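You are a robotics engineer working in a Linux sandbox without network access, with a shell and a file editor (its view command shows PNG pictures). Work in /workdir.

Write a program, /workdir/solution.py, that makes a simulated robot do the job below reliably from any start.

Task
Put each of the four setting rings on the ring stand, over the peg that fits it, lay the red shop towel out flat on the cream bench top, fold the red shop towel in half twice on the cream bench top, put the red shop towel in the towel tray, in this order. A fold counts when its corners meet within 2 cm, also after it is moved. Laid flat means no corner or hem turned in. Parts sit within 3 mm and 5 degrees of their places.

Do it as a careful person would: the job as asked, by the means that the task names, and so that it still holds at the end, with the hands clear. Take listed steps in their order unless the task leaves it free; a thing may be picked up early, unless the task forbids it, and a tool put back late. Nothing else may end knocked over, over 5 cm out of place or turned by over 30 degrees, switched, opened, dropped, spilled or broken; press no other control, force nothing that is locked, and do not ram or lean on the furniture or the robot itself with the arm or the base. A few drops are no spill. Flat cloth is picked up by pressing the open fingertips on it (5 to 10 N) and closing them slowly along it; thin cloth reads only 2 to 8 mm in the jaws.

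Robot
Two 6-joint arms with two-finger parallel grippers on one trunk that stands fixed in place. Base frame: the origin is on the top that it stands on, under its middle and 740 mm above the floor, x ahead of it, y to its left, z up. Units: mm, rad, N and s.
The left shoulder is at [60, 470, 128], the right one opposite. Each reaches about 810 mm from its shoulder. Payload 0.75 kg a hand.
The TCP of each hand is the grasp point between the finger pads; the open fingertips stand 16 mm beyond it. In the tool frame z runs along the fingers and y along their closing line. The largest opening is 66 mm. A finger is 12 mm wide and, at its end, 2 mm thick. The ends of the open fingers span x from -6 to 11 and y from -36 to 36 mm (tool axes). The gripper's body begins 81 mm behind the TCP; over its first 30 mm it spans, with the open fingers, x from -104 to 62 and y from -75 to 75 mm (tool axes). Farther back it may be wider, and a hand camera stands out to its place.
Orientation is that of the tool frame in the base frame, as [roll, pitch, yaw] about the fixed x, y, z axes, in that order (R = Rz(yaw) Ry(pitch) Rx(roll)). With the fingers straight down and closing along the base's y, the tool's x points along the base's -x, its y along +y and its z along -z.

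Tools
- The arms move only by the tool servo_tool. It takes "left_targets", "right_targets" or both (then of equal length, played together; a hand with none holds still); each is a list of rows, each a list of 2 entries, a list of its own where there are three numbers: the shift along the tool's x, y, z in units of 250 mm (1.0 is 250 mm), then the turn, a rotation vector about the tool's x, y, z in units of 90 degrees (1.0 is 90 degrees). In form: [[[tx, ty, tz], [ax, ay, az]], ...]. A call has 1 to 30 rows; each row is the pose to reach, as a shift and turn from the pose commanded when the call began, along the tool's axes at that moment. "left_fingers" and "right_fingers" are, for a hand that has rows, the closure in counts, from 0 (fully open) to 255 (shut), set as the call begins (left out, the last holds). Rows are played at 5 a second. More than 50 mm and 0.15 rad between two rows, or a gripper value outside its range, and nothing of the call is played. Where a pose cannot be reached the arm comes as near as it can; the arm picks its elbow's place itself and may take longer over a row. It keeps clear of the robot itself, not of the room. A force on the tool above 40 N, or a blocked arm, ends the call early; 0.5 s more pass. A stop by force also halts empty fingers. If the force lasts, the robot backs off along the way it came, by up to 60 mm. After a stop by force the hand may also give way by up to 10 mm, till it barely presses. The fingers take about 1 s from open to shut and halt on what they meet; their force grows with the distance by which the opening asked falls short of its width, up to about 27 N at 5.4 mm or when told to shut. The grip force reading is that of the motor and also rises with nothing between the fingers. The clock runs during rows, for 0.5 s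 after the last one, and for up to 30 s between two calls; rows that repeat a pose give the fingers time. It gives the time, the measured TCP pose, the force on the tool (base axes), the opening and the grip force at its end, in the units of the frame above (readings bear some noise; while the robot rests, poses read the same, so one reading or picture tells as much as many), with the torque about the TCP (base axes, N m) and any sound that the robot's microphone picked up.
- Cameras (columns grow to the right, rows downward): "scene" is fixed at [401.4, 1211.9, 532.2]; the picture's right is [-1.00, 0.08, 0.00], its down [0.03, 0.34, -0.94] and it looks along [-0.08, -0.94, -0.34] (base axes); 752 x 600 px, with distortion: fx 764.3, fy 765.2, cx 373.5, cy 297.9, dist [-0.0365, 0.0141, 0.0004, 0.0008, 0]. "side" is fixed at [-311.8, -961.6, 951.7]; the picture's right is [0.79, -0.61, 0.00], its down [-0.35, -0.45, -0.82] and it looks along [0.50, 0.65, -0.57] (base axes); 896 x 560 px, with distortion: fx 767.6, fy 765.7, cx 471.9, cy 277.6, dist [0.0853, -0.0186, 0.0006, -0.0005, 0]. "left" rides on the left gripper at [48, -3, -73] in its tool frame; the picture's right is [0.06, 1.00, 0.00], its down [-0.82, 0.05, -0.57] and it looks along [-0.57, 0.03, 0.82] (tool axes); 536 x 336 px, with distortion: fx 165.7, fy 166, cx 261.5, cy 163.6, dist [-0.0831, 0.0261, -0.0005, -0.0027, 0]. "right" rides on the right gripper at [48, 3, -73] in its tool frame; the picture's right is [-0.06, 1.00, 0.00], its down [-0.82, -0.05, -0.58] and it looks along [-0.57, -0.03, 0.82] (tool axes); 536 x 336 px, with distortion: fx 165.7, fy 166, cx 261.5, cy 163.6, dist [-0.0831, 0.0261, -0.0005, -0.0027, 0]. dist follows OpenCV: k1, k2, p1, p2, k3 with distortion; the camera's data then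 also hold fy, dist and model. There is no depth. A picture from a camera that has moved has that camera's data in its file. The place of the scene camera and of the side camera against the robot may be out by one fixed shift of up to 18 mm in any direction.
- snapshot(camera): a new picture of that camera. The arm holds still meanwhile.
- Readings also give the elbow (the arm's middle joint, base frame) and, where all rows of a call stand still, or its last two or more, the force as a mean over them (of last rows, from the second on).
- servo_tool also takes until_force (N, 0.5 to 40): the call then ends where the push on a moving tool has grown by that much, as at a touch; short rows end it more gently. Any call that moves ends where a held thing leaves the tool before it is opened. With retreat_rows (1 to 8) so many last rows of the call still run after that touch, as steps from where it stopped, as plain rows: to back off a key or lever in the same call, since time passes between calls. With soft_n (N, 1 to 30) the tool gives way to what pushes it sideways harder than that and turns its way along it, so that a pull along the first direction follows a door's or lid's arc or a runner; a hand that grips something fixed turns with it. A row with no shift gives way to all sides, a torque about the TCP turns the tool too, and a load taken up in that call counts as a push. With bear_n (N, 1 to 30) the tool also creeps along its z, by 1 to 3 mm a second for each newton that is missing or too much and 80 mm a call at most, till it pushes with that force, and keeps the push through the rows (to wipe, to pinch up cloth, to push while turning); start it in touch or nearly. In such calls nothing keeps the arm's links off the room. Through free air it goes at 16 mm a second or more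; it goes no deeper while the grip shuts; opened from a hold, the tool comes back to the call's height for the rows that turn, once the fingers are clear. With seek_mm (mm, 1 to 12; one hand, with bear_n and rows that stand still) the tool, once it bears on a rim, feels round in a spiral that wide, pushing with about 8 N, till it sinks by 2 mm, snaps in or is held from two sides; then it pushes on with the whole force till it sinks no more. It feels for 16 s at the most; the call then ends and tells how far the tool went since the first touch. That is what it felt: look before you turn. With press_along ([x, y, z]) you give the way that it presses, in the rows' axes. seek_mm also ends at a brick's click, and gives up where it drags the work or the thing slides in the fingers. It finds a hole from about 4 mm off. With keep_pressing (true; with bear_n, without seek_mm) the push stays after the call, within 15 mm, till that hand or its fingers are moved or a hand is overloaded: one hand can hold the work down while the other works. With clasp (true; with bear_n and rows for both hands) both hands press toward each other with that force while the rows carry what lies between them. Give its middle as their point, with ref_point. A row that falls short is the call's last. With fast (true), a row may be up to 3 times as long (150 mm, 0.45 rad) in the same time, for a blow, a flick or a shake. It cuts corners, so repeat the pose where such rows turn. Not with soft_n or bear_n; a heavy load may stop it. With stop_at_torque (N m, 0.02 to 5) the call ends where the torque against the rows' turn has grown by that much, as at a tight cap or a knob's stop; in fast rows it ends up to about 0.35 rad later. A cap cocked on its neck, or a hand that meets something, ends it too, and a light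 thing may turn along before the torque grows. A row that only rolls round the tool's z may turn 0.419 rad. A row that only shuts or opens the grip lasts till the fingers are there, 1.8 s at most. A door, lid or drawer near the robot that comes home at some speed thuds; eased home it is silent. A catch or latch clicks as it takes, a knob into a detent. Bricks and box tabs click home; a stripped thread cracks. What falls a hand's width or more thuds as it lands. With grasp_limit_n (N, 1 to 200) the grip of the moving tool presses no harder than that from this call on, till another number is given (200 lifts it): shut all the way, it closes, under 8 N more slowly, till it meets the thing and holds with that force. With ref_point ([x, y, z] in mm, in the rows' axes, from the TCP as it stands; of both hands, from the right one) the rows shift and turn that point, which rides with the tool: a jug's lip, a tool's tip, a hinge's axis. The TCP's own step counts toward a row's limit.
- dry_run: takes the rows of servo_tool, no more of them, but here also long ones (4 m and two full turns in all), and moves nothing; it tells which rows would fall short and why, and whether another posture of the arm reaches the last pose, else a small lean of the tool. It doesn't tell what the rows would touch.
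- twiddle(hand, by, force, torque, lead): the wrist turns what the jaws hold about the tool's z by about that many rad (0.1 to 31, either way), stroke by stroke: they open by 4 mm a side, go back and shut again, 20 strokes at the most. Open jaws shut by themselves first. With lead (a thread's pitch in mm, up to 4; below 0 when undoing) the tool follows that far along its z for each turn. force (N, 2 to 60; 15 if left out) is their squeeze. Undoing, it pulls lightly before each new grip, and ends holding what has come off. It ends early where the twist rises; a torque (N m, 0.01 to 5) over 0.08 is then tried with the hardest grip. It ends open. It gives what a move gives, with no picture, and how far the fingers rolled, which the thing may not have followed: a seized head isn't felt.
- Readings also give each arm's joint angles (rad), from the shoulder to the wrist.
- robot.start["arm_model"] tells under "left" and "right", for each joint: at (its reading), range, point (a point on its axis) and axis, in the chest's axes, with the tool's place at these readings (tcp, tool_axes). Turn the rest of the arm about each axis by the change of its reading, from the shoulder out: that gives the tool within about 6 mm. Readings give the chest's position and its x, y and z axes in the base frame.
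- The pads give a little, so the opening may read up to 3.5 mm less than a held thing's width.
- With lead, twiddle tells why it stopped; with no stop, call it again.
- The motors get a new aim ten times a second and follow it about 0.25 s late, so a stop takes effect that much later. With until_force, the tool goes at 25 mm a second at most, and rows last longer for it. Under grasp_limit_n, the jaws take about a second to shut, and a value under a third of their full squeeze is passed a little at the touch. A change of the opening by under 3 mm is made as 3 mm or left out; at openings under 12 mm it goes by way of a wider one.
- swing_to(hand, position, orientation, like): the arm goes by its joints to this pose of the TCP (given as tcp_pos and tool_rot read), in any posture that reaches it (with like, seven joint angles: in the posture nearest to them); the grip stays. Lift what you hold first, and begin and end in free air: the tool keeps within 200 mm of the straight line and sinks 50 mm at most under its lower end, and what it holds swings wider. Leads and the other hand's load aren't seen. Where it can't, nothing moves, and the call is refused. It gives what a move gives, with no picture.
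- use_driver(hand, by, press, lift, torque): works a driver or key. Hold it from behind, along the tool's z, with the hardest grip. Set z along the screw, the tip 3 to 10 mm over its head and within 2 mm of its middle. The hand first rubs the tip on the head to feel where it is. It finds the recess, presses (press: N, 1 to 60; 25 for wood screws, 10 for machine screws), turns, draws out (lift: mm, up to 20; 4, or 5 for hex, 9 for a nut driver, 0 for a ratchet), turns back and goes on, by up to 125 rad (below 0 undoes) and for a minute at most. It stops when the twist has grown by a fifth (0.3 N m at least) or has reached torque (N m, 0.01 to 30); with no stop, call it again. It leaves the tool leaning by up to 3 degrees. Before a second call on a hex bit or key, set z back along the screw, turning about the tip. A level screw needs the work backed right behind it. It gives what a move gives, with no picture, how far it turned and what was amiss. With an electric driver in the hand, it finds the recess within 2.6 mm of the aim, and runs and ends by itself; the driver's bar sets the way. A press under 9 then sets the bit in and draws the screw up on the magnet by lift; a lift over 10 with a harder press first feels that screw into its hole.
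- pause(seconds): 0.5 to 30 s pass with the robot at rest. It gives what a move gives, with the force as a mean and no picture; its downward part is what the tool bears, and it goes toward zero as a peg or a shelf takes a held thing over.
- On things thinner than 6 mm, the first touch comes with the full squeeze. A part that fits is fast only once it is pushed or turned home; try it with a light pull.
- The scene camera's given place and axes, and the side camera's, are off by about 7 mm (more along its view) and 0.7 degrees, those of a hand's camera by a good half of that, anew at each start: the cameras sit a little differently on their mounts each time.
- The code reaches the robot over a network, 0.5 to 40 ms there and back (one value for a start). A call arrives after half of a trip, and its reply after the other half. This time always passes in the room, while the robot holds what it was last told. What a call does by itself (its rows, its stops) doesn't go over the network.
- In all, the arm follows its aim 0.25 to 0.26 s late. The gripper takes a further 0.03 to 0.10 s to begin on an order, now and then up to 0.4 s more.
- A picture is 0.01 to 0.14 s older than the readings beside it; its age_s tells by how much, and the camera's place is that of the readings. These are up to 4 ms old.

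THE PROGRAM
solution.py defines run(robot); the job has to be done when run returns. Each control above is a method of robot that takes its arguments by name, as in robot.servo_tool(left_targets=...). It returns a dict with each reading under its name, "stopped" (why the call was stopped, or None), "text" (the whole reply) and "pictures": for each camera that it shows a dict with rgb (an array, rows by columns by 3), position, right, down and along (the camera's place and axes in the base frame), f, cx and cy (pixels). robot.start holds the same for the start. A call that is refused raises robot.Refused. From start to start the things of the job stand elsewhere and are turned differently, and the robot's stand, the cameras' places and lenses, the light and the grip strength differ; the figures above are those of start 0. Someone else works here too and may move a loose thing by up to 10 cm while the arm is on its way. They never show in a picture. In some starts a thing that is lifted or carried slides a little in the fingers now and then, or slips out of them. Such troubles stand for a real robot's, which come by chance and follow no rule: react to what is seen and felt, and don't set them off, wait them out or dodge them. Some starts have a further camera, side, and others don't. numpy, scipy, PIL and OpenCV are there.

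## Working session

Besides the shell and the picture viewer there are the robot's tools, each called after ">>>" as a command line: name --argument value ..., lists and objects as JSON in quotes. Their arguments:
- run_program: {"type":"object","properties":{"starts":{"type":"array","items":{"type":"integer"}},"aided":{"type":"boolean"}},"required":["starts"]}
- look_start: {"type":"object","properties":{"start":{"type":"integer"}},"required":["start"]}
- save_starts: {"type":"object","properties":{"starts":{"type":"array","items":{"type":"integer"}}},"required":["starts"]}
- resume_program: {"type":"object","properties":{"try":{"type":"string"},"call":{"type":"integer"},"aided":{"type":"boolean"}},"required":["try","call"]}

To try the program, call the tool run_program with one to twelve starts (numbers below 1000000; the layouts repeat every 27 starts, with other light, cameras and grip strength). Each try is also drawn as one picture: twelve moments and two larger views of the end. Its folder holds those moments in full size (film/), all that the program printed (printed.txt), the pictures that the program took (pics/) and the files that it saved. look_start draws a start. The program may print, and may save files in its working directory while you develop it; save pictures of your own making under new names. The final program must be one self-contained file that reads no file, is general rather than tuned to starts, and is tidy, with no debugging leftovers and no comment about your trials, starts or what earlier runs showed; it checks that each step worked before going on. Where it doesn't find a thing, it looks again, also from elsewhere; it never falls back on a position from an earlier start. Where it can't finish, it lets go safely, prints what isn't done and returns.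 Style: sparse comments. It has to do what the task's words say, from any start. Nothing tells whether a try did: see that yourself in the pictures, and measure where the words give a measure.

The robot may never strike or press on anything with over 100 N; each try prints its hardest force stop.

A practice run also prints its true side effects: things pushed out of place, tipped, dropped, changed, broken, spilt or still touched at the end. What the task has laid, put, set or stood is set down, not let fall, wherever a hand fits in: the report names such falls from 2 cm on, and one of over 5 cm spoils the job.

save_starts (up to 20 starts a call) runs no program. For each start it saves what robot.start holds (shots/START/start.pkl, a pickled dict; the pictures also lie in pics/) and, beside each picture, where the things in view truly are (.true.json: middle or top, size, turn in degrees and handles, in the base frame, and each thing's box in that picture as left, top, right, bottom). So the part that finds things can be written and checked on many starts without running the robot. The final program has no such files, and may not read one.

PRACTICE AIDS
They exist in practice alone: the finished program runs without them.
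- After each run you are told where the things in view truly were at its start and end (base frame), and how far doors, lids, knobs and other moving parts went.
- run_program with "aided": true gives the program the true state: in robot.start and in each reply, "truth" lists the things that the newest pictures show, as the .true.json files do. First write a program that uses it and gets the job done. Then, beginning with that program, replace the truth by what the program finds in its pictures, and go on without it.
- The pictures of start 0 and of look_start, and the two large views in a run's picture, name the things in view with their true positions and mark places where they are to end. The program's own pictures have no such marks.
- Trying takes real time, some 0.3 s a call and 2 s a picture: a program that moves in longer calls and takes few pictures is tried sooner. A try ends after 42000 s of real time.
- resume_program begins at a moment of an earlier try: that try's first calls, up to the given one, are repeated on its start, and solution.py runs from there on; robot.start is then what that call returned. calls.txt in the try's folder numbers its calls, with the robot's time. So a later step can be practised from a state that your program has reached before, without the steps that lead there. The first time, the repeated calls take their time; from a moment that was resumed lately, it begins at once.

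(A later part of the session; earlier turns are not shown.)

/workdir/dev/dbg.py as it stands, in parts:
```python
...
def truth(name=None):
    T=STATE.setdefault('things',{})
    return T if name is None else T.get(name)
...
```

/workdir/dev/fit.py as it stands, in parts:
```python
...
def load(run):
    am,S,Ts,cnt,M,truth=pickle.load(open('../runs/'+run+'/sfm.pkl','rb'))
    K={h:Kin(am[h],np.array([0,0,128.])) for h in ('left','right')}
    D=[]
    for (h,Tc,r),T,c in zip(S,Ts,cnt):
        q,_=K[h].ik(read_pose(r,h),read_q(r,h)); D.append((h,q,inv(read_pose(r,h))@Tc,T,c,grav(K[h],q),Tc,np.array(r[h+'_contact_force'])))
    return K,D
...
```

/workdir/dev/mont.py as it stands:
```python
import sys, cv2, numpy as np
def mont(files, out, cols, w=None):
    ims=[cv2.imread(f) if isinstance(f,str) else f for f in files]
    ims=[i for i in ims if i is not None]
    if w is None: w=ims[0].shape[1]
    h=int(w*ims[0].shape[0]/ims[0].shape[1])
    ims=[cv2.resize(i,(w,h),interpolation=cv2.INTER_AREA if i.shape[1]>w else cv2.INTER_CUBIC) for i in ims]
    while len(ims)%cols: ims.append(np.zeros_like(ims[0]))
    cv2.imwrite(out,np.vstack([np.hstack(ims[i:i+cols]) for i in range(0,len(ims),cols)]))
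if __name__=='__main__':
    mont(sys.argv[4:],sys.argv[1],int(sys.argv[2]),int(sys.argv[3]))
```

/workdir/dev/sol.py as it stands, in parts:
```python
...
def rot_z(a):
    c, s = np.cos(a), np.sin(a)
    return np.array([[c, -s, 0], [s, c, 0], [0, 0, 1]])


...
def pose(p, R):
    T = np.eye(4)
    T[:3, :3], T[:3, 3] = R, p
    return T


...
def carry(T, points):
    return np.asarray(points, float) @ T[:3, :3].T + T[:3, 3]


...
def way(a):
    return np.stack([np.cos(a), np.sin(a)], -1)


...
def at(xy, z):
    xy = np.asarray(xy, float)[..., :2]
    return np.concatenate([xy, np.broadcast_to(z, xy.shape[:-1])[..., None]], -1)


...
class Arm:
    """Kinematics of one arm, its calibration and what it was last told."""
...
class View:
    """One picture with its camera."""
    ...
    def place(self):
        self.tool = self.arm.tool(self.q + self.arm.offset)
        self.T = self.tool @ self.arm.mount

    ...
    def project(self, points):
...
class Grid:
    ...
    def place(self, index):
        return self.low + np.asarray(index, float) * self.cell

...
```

```bash
cd /workdir; cut -d']' -f2- runs/006*/log.txt | tr -s ' '
```

```text
 rest [ 2.04 4.76 6.75 -0.84 14.23 3.13] [ 0.2 -0.1 1.4]
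 rest [ 2.04 4.76 6.75 -0.84 14.23 3.13] [ 0.2 -0.1 1.4]
 rest [ 2.04 4.76 6.75 -0.84 14.23 3.13] [ 0.2 -0.1 1.4]
 rest [ 2.04 4.76 6.75 -0.84 14.23 3.13] [ 0.2 -0.1 1.4]
 rest [ 2.04 4.76 6.75 -0.84 14.23 3.13] [ 0.2 -0.1 1.4]
 rest [ 2.04 4.76 6.75 -0.84 14.23 3.13] [ 0.2 -0.1 1.4]
 still rows [ 2.04 4.76 6.75 -0.84 14.23 3.13] [ 0.2 -0.1 1.4]
 still rows [ 2.04 4.76 6.75 -0.84 14.23 3.13] [ 0.2 -0.1 1.4]
 still rows [ 2.04 4.76 6.75 -0.84 14.23 3.13] [ 0.2 -0.1 1.4]
 still rows [ 1.92 5.05 6.26 -0.84 14.42 3. ] [ 0.3 -0.1 1.4]
 still rows [ 1.92 5.05 6.26 -0.84 14.42 3. ] [ 0.3 -0.1 1.4]
 still rows [ 1.92 5.05 6.26 -0.84 14.42 3. ] [ 0.3 -0.1 1.4]
 0 [2. 0. 0. 0. 0. 0.] [ 2.04 5.44 5.62 -1.12 12.69 3.16]
 0 [4. 0. 0. 0. 0. 0.] [ 1.88 5.22 5.99 -1.12 12.55 3. ]
 0 [6. 0. 0. 0. 0. 0.] [ 3.19 7.99 7.16 -1.12 8.6 3.31]
 0 [8. 0. 0. 0. 0. 0.] [ 4.75 9.12 4.97 -1.12 9.67 2.87]
 0 [10. 0. 0. 0. 0. 0.] [ 8.82 10.29 2.03 -1.13 11.44 1.94]
 0 [12. 0. 0. 0. 0. 0.] [10.82 9.95 3.6 -1.12 10.21 3.94]
 0 [14. 0. 0. 0. 0. 0.] [12.75 10.33 3.32 -1.12 10.11 5.86]
 0 [16. 0. 0. 0. 0. 0.] [13.82 10.18 3.58 1.05 3.65 1.58]
 0 [18. 0. 0. 0. 0. 0.] [15.67 9.58 5.24 1.04 2.58 3.42]
 0 [20. 0. 0. 0. 0. 0.] [17.38 9.52 4.66 0.05 3.37 1.29]
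 0 [18. 0. 0. 0. 0. 0.] [17.38 9.52 4.66 0.05 3.37 1.29]
 0 [16. 0. 0. 0. 0. 0.] [17.38 9.52 4.66 0.05 3.37 1.29]
 0 [14. 0. 0. 0. 0. 0.] [17.35 9.6 4.52 -0.09 2.43 1.28]
 0 [12. 0. 0. 0. 0. 0.] [17.35 9.6 4.52 -0.09 2.43 1.28]
 0 [10. 0. 0. 0. 0. 0.] [14.58 10.75 2.99 -0.35 0.85 -0.45]
 0 [8. 0. 0. 0. 0. 0.] [13.85 10.66 3.13 -0.35 0.79 -1.19]
 0 [6. 0. 0. 0. 0. 0.] [12.3 9.51 5.36 -0.35 -0.29 -0.73]
 0 [4. 0. 0. 0. 0. 0.] [10.87 9.81 4.54 -0.35 0.24 -0.16]
 0 [2. 0. 0. 0. 0. 0.] [ 5.48 9.8 4.22 -0.36 0.57 0.45]
 0 [0. 0. 0. 0. 0. 0.] [ 2. 10.12 3.34 -0.35 1.12 -0.02]
 0 [-2. 0. 0. 0. 0. 0.] [-0.17 10.62 3.53 -0.34 0.43 -2.2 ]
 0 [-4. 0. 0. 0. 0. 0.] [-1.81 10.15 3.63 -0.33 0.81 -3.84]
 0 [-6. 0. 0. 0. 0. 0.] [-3.44 9.8 4.2 -0.34 0.58 -2.47]
 0 [-8. 0. 0. 0. 0. 0.] [-5.65 9.56 4.26 -0.33 0.76 -2.68]
 1 [-8. 4. 0. 0. 0. 0.] [-6.86 10.82 2.86 -0.34 0.9 -1.89]
 1 [-8. 8. 0. 0. 0. 0.] [-7.49 9. 9.6 1.41 -6.26 -2.84]
 1 [-8. 12. 0. 0. 0. 0.] [-7.66 17.5 8.38 0.61 -4.34 -4.87]
 1 [-8. 16. 0. 0. 0. 0.] [-7.24 18.86 9.17 0.88 -4.52 -4.49]
 1 [-8. 20. 0. 0. 0. 0.] [-7.21 26.15 9.3 0.23 -1.77 -2.34]
 1 [-8. 24. 0. 0. 0. 0.] [-7.59 29.68 7.53 0.76 0.44 -2.81]
 1 [-8. 28. 0. 0. 0. 0.] [-7.41 32.08 5.22 0.76 0.35 -2.64]
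 1 [-8. 32. 0. 0. 0. 0.] [-7.14 42.04 6.75 -0.68 2.17 -2.17]
 1 [-8. 36. 0. 0. 0. 0.] [-7.92 42.44 6.06 1.18 1.2 -3.25]
 1 [-8. 40. 0. 0. 0. 0.] [-7.54 43.83 8.43 0.79 -5.53 -2.82]
 1 [-8. 36. 0. 0. 0. 0.] [-7.54 43.83 8.43 0.79 -5.53 -2.82]
 1 [-8. 32. 0. 0. 0. 0.] [-7.19 43.98 8.22 0.19 -2.37 -2.37]
 1 [-8. 28. 0. 0. 0. 0.] [-7.48 44.06 8.08 0.19 -2.32 -2.65]
 1 [-8. 24. 0. 0. 0. 0.] [-6.7 43.74 8.99 -1.67 -1.64 -1.57]
 1 [-8. 20. 0. 0. 0. 0.] [-7.36 43.91 9.02 0.19 -3.1 -2.54]
 1 [-8. 16. 0. 0. 0. 0.] [-7.46 44.13 8.67 0.32 -1.98 -2.66]
 1 [-8. 12. 0. 0. 0. 0.] [-7.69 44.69 8.1 -0.62 -0.83 -4.74]
 1 [-8. 8. 0. 0. 0. 0.] [-7.69 44.69 8.1 -0.62 -0.83 -4.74]
 1 [-8. 4. 0. 0. 0. 0.] [-7.55 44.42 8.54 0.45 -1.15 -2.78]
 1 [-8. -0. 0. 0. 0. 0.] [-7.13 39.04 8.3 0.93 -0.63 -4.41]
 1 [-8. -4. 0. 0. 0. 0.] [-7.59 36.82 7.58 0.65 0.33 -4.82]
 1 [-8. -8. 0. 0. 0. 0.] [-6.84 35.4 8.56 -0.79 -1.06 -3.83]
 1 [ -8. -12. 0. 0. 0. 0.] [-7.87 31.43 10.07 1.12 -0.87 -5.17]
 1 [ -8. -16. 0. 0. 0. 0.] [-7.38 22.33 9.86 -2.4 -1.19 -4.08]
 2 [ -8. -16. 2. 0. 0. 0.] [-7.38 22.33 9.86 -2.4 -1.19 -4.08]
 2 [ -8. -16. 4. 0. 0. 0.] [-7.54 22.17 10.13 -0.18 -1.59 -2.6 ]
 2 [ -8. -16. 6. 0. 0. 0.] [-6.78 20.89 12.94 -2.22 -1.84 0.49]
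 2 [ -8. -16. 8. 0. 0. 0.] [-7.83 20.38 16.85 0.24 -3.55 -0.98]
 2 [ -8. -16. 10. 0. 0. 0.] [-7.25 19.95 19.61 0.5 -3.9 -2.45]
 2 [ -8. -16. 12. 0. 0. 0.] [-6.94 20.32 18.99 -1.7 -3.36 -1.76]
 2 [ -8. -16. 14. 0. 0. 0.] [-7.02 20.73 19.69 -1.43 -2.49 -1.89]
 2 [ -8. -16. 16. 0. 0. 0.] [-8.19 19.75 26.81 0.23 -3.8 -3.36]
 2 [ -8. -16. 18. 0. 0. 0.] [-7.31 18.71 31.96 -0.48 -5.8 -2.36]
 2 [ -8. -16. 20. 0. 0. 0.] [-7.5 18.38 32.53 -1.36 -4.91 -2.41]
 2 [ -8. -16. 18. 0. 0. 0.] [-7.14 17.77 33.57 -3.09 -3.1 -1.76]
 2 [ -8. -16. 16. 0. 0. 0.] [-7.49 16.43 32.34 -1.49 -3.77 -2.37]
 2 [ -8. -16. 14. 0. 0. 0.] [-7.32 16.65 31.98 -1.49 -3.62 -2.2 ]
 2 [ -8. -16. 12. 0. 0. 0.] [-7.44 16.94 31.5 -1.49 -3.43 -2.32]
 2 [ -8. -16. 10. 0. 0. 0.] [-7.84 16.12 29.76 -1.91 -3.85 -2.64]
 2 [ -8. -16. 8. 0. 0. 0.] [-7.84 16.12 29.76 -1.91 -3.85 -2.64]
 2 [ -8. -16. 6. 0. 0. 0.] [-7.84 16.12 29.76 -1.91 -3.85 -2.64]
 2 [ -8. -16. 4. 0. 0. 0.] [-7.34 16.81 25.54 -2.17 -2.3 -2.09]
 2 [ -8. -16. 2. 0. 0. 0.] [-7.97 16.4 21.43 -0.52 -2.03 -2.99]
 2 [ -8. -16. 0. 0. 0. 0.] [-7.49 16.79 18.73 -1.97 -1.55 -2.26]
 2 [ -8. -16. -2. 0. 0. 0.] [-7.51 15.85 18.24 -1.19 -3.24 -2.41]
 2 [ -8. -16. -4. 0. 0. 0.] [-7.29 16.54 13.36 -1.46 -1.04 -2.15]
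 2 [ -8. -16. -6. 0. 0. 0.] [-6.9 15.41 14.88 -2.73 -3.28 -1.54]
 2 [ -8. -16. -8. 0. 0. 0.] [-6.9 15.41 14.88 -2.73 -3.28 -1.54]
 4 [ -8. -16. -8. 0. 2. 0.] [-6.9 15.47 15.11 -2.73 -3.58 -1.54]
 4 [ -8. -16. -8. 0. 4. 0.] [-6.9 15.47 15.11 -2.73 -3.58 -1.54]
 4 [ -8. -16. -8. 0. 6. 0.] [-6.9 15.47 15.11 -2.73 -3.58 -1.54]
 4 [ -8. -16. -8. 0. 8. 0.] [-7.49 16.11 12.06 -0.19 2.55 -2.55]
 4 [ -8. -16. -8. 0. 10. 0.] [-7.49 16.11 12.06 -0.19 2.55 -2.55]
 4 [ -8. -16. -8. 0. 12. 0.] [-7.49 16.11 12.06 -0.19 2.55 -2.55]
 4 [ -8. -16. -8. 0. 14. 0.] [-7.49 16.11 12.06 -0.19 2.55 -2.55]
 4 [ -8. -16. -8. 0. 16. 0.] [-7.5 14.96 13.66 -1.39 8.3 -2.36]
 4 [ -8. -16. -8. 0. 18. 0.] [-7.5 14.96 13.66 -1.39 8.3 -2.36]
 4 [ -8. -16. -8. 0. 20. 0.] [-7.5 14.96 13.66 -1.39 8.3 -2.36]
 4 [ -8. -16. -8. 0. 18. 0.] [-7.5 14.96 13.66 -1.39 8.3 -2.36]
 4 [ -8. -16. -8. 0. 16. 0.] [-7.5 14.96 13.66 -1.39 8.3 -2.36]
 4 [ -8. -16. -8. 0. 14. 0.] [-7.09 17.23 3.81 -1.52 14.89 -1.92]
 4 [ -8. -16. -8. 0. 12. 0.] [-7.09 17.23 3.81 -1.52 14.89 -1.92]
 4 [ -8. -16. -8. 0. 10. 0.] [-6.9 16.46 5.05 -2.24 10.48 -1.62]
 4 [ -8. -16. -8. 0. 8. 0.] [-6.94 16.69 5. -2.51 8.32 -1.62]
 4 [ -8. -16. -8. 0. 6. 0.] [-6.78 16.9 4.64 -2.51 8.46 -1.45]
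 4 [ -8. -16. -8. 0. 4. 0.] [-6.78 16.9 4.64 -2.51 8.46 -1.45]
 4 [ -8. -16. -8. 0. 2. 0.] [-7.16 17.41 3.8 -1.64 7.67 -1.97]
 4 [ -8. -16. -8. 0. 0. 0.] [-7.16 17.41 3.8 -1.64 7.67 -1.97]
 4 [ -8. -16. -8. 0. -2. 0.] [-7.08 16.62 0.04 -2.08 0.18 -1.83]
 4 [ -8. -16. -8. 0. -4. 0.] [-6.88 16.19 0.76 -2.35 -2.09 -1.58]
 4 [ -8. -16. -8. 0. -6. 0.] [-7. 16.49 0.26 -2.35 -1.9 -1.71]
 4 [ -8. -16. -8. 0. -8. 0.] [-7. 16.43 0.02 -2.35 -1.6 -1.71]
```

```bash
cd /workdir/dev; cat > off.py <<'E'
from sol import *
import json
from mont import mont
class FakeArm:
    def __init__(s,n): s.name=n
def load_views(run,calls=None,recal=True):
    run='/workdir/runs/'+run if not run.startswith('/') else run
    out=[]; f=open(run+'/views.pkl','rb'); arms=None
    if os.path.exists(run+'/calib.pkl') and recal:
        c=pickle.load(open(run+'/calib.pkl','rb')); arms={}
        for h,d in c['arms'].items(): a=Arm.__new__(Arm); a.__dict__.update(d); arms[h]=a
        qs={k:q for k,h,q in c['q']}
    while True:
        try: d=pickle.load(f)
        except EOFError: break
        if calls is not None and d['call'] not in calls: continue
        v=View.__new__(View); im=cv2.imread('%s/pics/%03d_%s.png'%(run,d['call'],d['hand']))
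        if im is None: continue
        v.rgb=np.ascontiguousarray(im[...,::-1]); v.K=d['K']; v.dist=d['dist']; v.T=d['T']; v.tool=d['tool']; v.q=d['q']; v.width=d['width']; v.bench=None; v.call=d['call']; v.truth=d['truth']
        v.arm=arms[d['hand']] if arms else FakeArm(d['hand'])
        if arms and v.call in qs: v.q=qs[v.call]; v.place()
        out.append(v)
    return out
def crop(v,p,half=40,k=6,lines=(),img=None):
    u=np.round(v.project(p)).astype(int); im=cv2.copyMakeBorder(v.rgb[...,::-1] if img is None else img,400,400,400,400,0)
    u=np.clip(u,-200,700)
    o=cv2.resize(im[u[1]-half+400:u[1]+half+400,u[0]-half+400:u[0]+half+400],None,fx=k,fy=k,interpolation=cv2.INTER_CUBIC)
    for P in lines:
        for x in (v.project(P)-u+half+0.5)*k-0.5:
            if np.abs(x).max()<5000: cv2.circle(o,(int(round(x[0])),int(round(x[1]))),1,(0,255,0),-1)
    return o
def circ(c,r,z,n=24): return at(np.array(c)[:2]+r*way(np.arange(n)*2*np.pi/n),z)
E
cat > t3.py <<'E'
from off import *
ims=[]
for run in ('005_start0','005_start2','005_start6'):
    V=load_views(run)[20:]; T=V[0].truth
    for v,n,b in zip(V,('tiny','small','middle','large'),(8,14,20,28)):
        t=T[n+' setting ring']; c=t['centre']; ims.append(crop(v,c,40,6,[circ(c,t['size'][0]/2,16),circ(c,b/2,16,12)]))
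mont(ims,'/tmp/m.png',4)
ims=[]
for run in ('005_start0','005_start2'):
    V=load_views(run)[24:]; t=V[0].truth['ring stand']
    for v in V[:3]:
        a=np.radians(t['yaw']); S=pose(at(t['centre'],0),rot_z(a))
        ims.append(crop(v,t['centre'],105,3,[carry(S,[[x,y,z] for x in (-120,120) for y in (-34,34) for z in (0,20)]+[[x,0,42] for x in (-90,-30,30,90)])]))
mont(ims,'/tmp/m2.png',3)
E
python3 t3.py
```

```text
[ WARN:0@0.289] global loadsave.cpp:275 findDecoder imread_('/workdir/runs/005_start0/pics/007_left.png'): can't open/read file: check file path/integrity
[ WARN:0@0.289] global loadsave.cpp:275 findDecoder imread_('/workdir/runs/005_start0/pics/010_left.png'): can't open/read file: check file path/integrity
[ WARN:0@0.289] global loadsave.cpp:275 findDecoder imread_('/workdir/runs/005_start0/pics/013_left.png'): can't open/read file: check file path/integrity
[ WARN:0@0.289] global loadsave.cpp:275 findDecoder imread_('/workdir/runs/005_start0/pics/016_left.png'): can't open/read file: check file path/integrity
[ WARN:0@0.289] global loadsave.cpp:275 findDecoder imread_('/workdir/runs/005_start0/pics/019_left.png'): can't open/read file: check file path/integrity
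[ WARN:0@0.318] global loadsave.cpp:275 findDecoder imread_('/workdir/runs/005_start0/pics/028_left.png'): can't open/read file: check file path/integrity
[ WARN:0@0.318] global loadsave.cpp:275 findDecoder imread_('/workdir/runs/005_start0/pics/031_left.png'): can't open/read file: check file path/integrity
[ WARN:0@0.318] global loadsave.cpp:275 findDecoder imread_('/workdir/runs/005_start0/pics/034_left.png'): can't open/read file: check file path/integrity
[ WARN:0@0.318] global loadsave.cpp:275 findDecoder imread_('/workdir/runs/005_start0/pics/038_right.png'): can't open/read file: check file path/integrity
[ WARN:0@0.318] global loadsave.cpp:275 findDecoder imread_('/workdir/runs/005_start0/pics/041_right.png'): can't open/read file: check file path/integrity
[ WARN:0@0.318] global loadsave.cpp:275 findDecoder imread_('/workdir/runs/005_start0/pics/044_right.png'): can't open/read file: check file path/integrity
[ WARN:0@0.318] global loadsave.cpp:275 findDecoder imread_('/workdir/runs/005_start0/pics/047_right.png'): can't open/read file: check file path/integrity
[ WARN:0@0.320] global loadsave.cpp:275 findDecoder imread_('/workdir/runs/005_start0/pics/050_right.png'): can't open/read file: check file path/integrity
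[ WARN:0@0.320] global loadsave.cpp:275 findDecoder imread_('/workdir/runs/005_start0/pics/053_right.png'): can't open/read file: check file path/integrity
[ WARN:0@0.320] global loadsave.cpp:275 findDecoder imread_('/workdir/runs/005_start0/pics/056_right.png'): can't open/read file: check file path/integrity
[ WARN:0@0.340] global loadsave.cpp:275 findDecoder imread_('/workdir/runs/005_start0/pics/065_right.png'): can't open/read file: check file path/integrity
[ WARN:0@0.340] global loadsave.cpp:275 findDecoder imread_('/workdir/runs/005_start0/pics/074_left.png'): can't open/read file: check file path/integrity
[ WARN:0@0.356] global loadsave.cpp:275 findDecoder imread_('/workdir/runs/005_start0/pics/086_right.png'): can't open/read file: check file path/integrity
[ WARN:0@0.356] global loadsave.cpp:275 findDecoder imread_('/workdir/runs/005_start0/pics/095_right.png'): can't open/read file: check file path/integrity
[ WARN:0@0.356] global loadsave.cpp:275 findDecoder imread_('/workdir/runs/005_start0/pics/104_left.png'): can't open/read file: check file path/integrity
[ WARN:0@0.356] global loadsave.cpp:275 findDecoder imread_('/workdir/runs/005_start0/pics/112_left.png'): can't open/read file: check file path/integrity
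[ WARN:0@0.357] global loadsave.cpp:275 findDecoder imread_('/workdir/runs/005_start0/pics/119_left.png'): can't open/read file: check file path/integrity
Traceback (most recent call last):
  File "/workdir/dev/t3.py", line 4, in <module>
    V=load_views(run)[20:]; T=V[0].truth
                              ~^^^
IndexError: list index out of range
```

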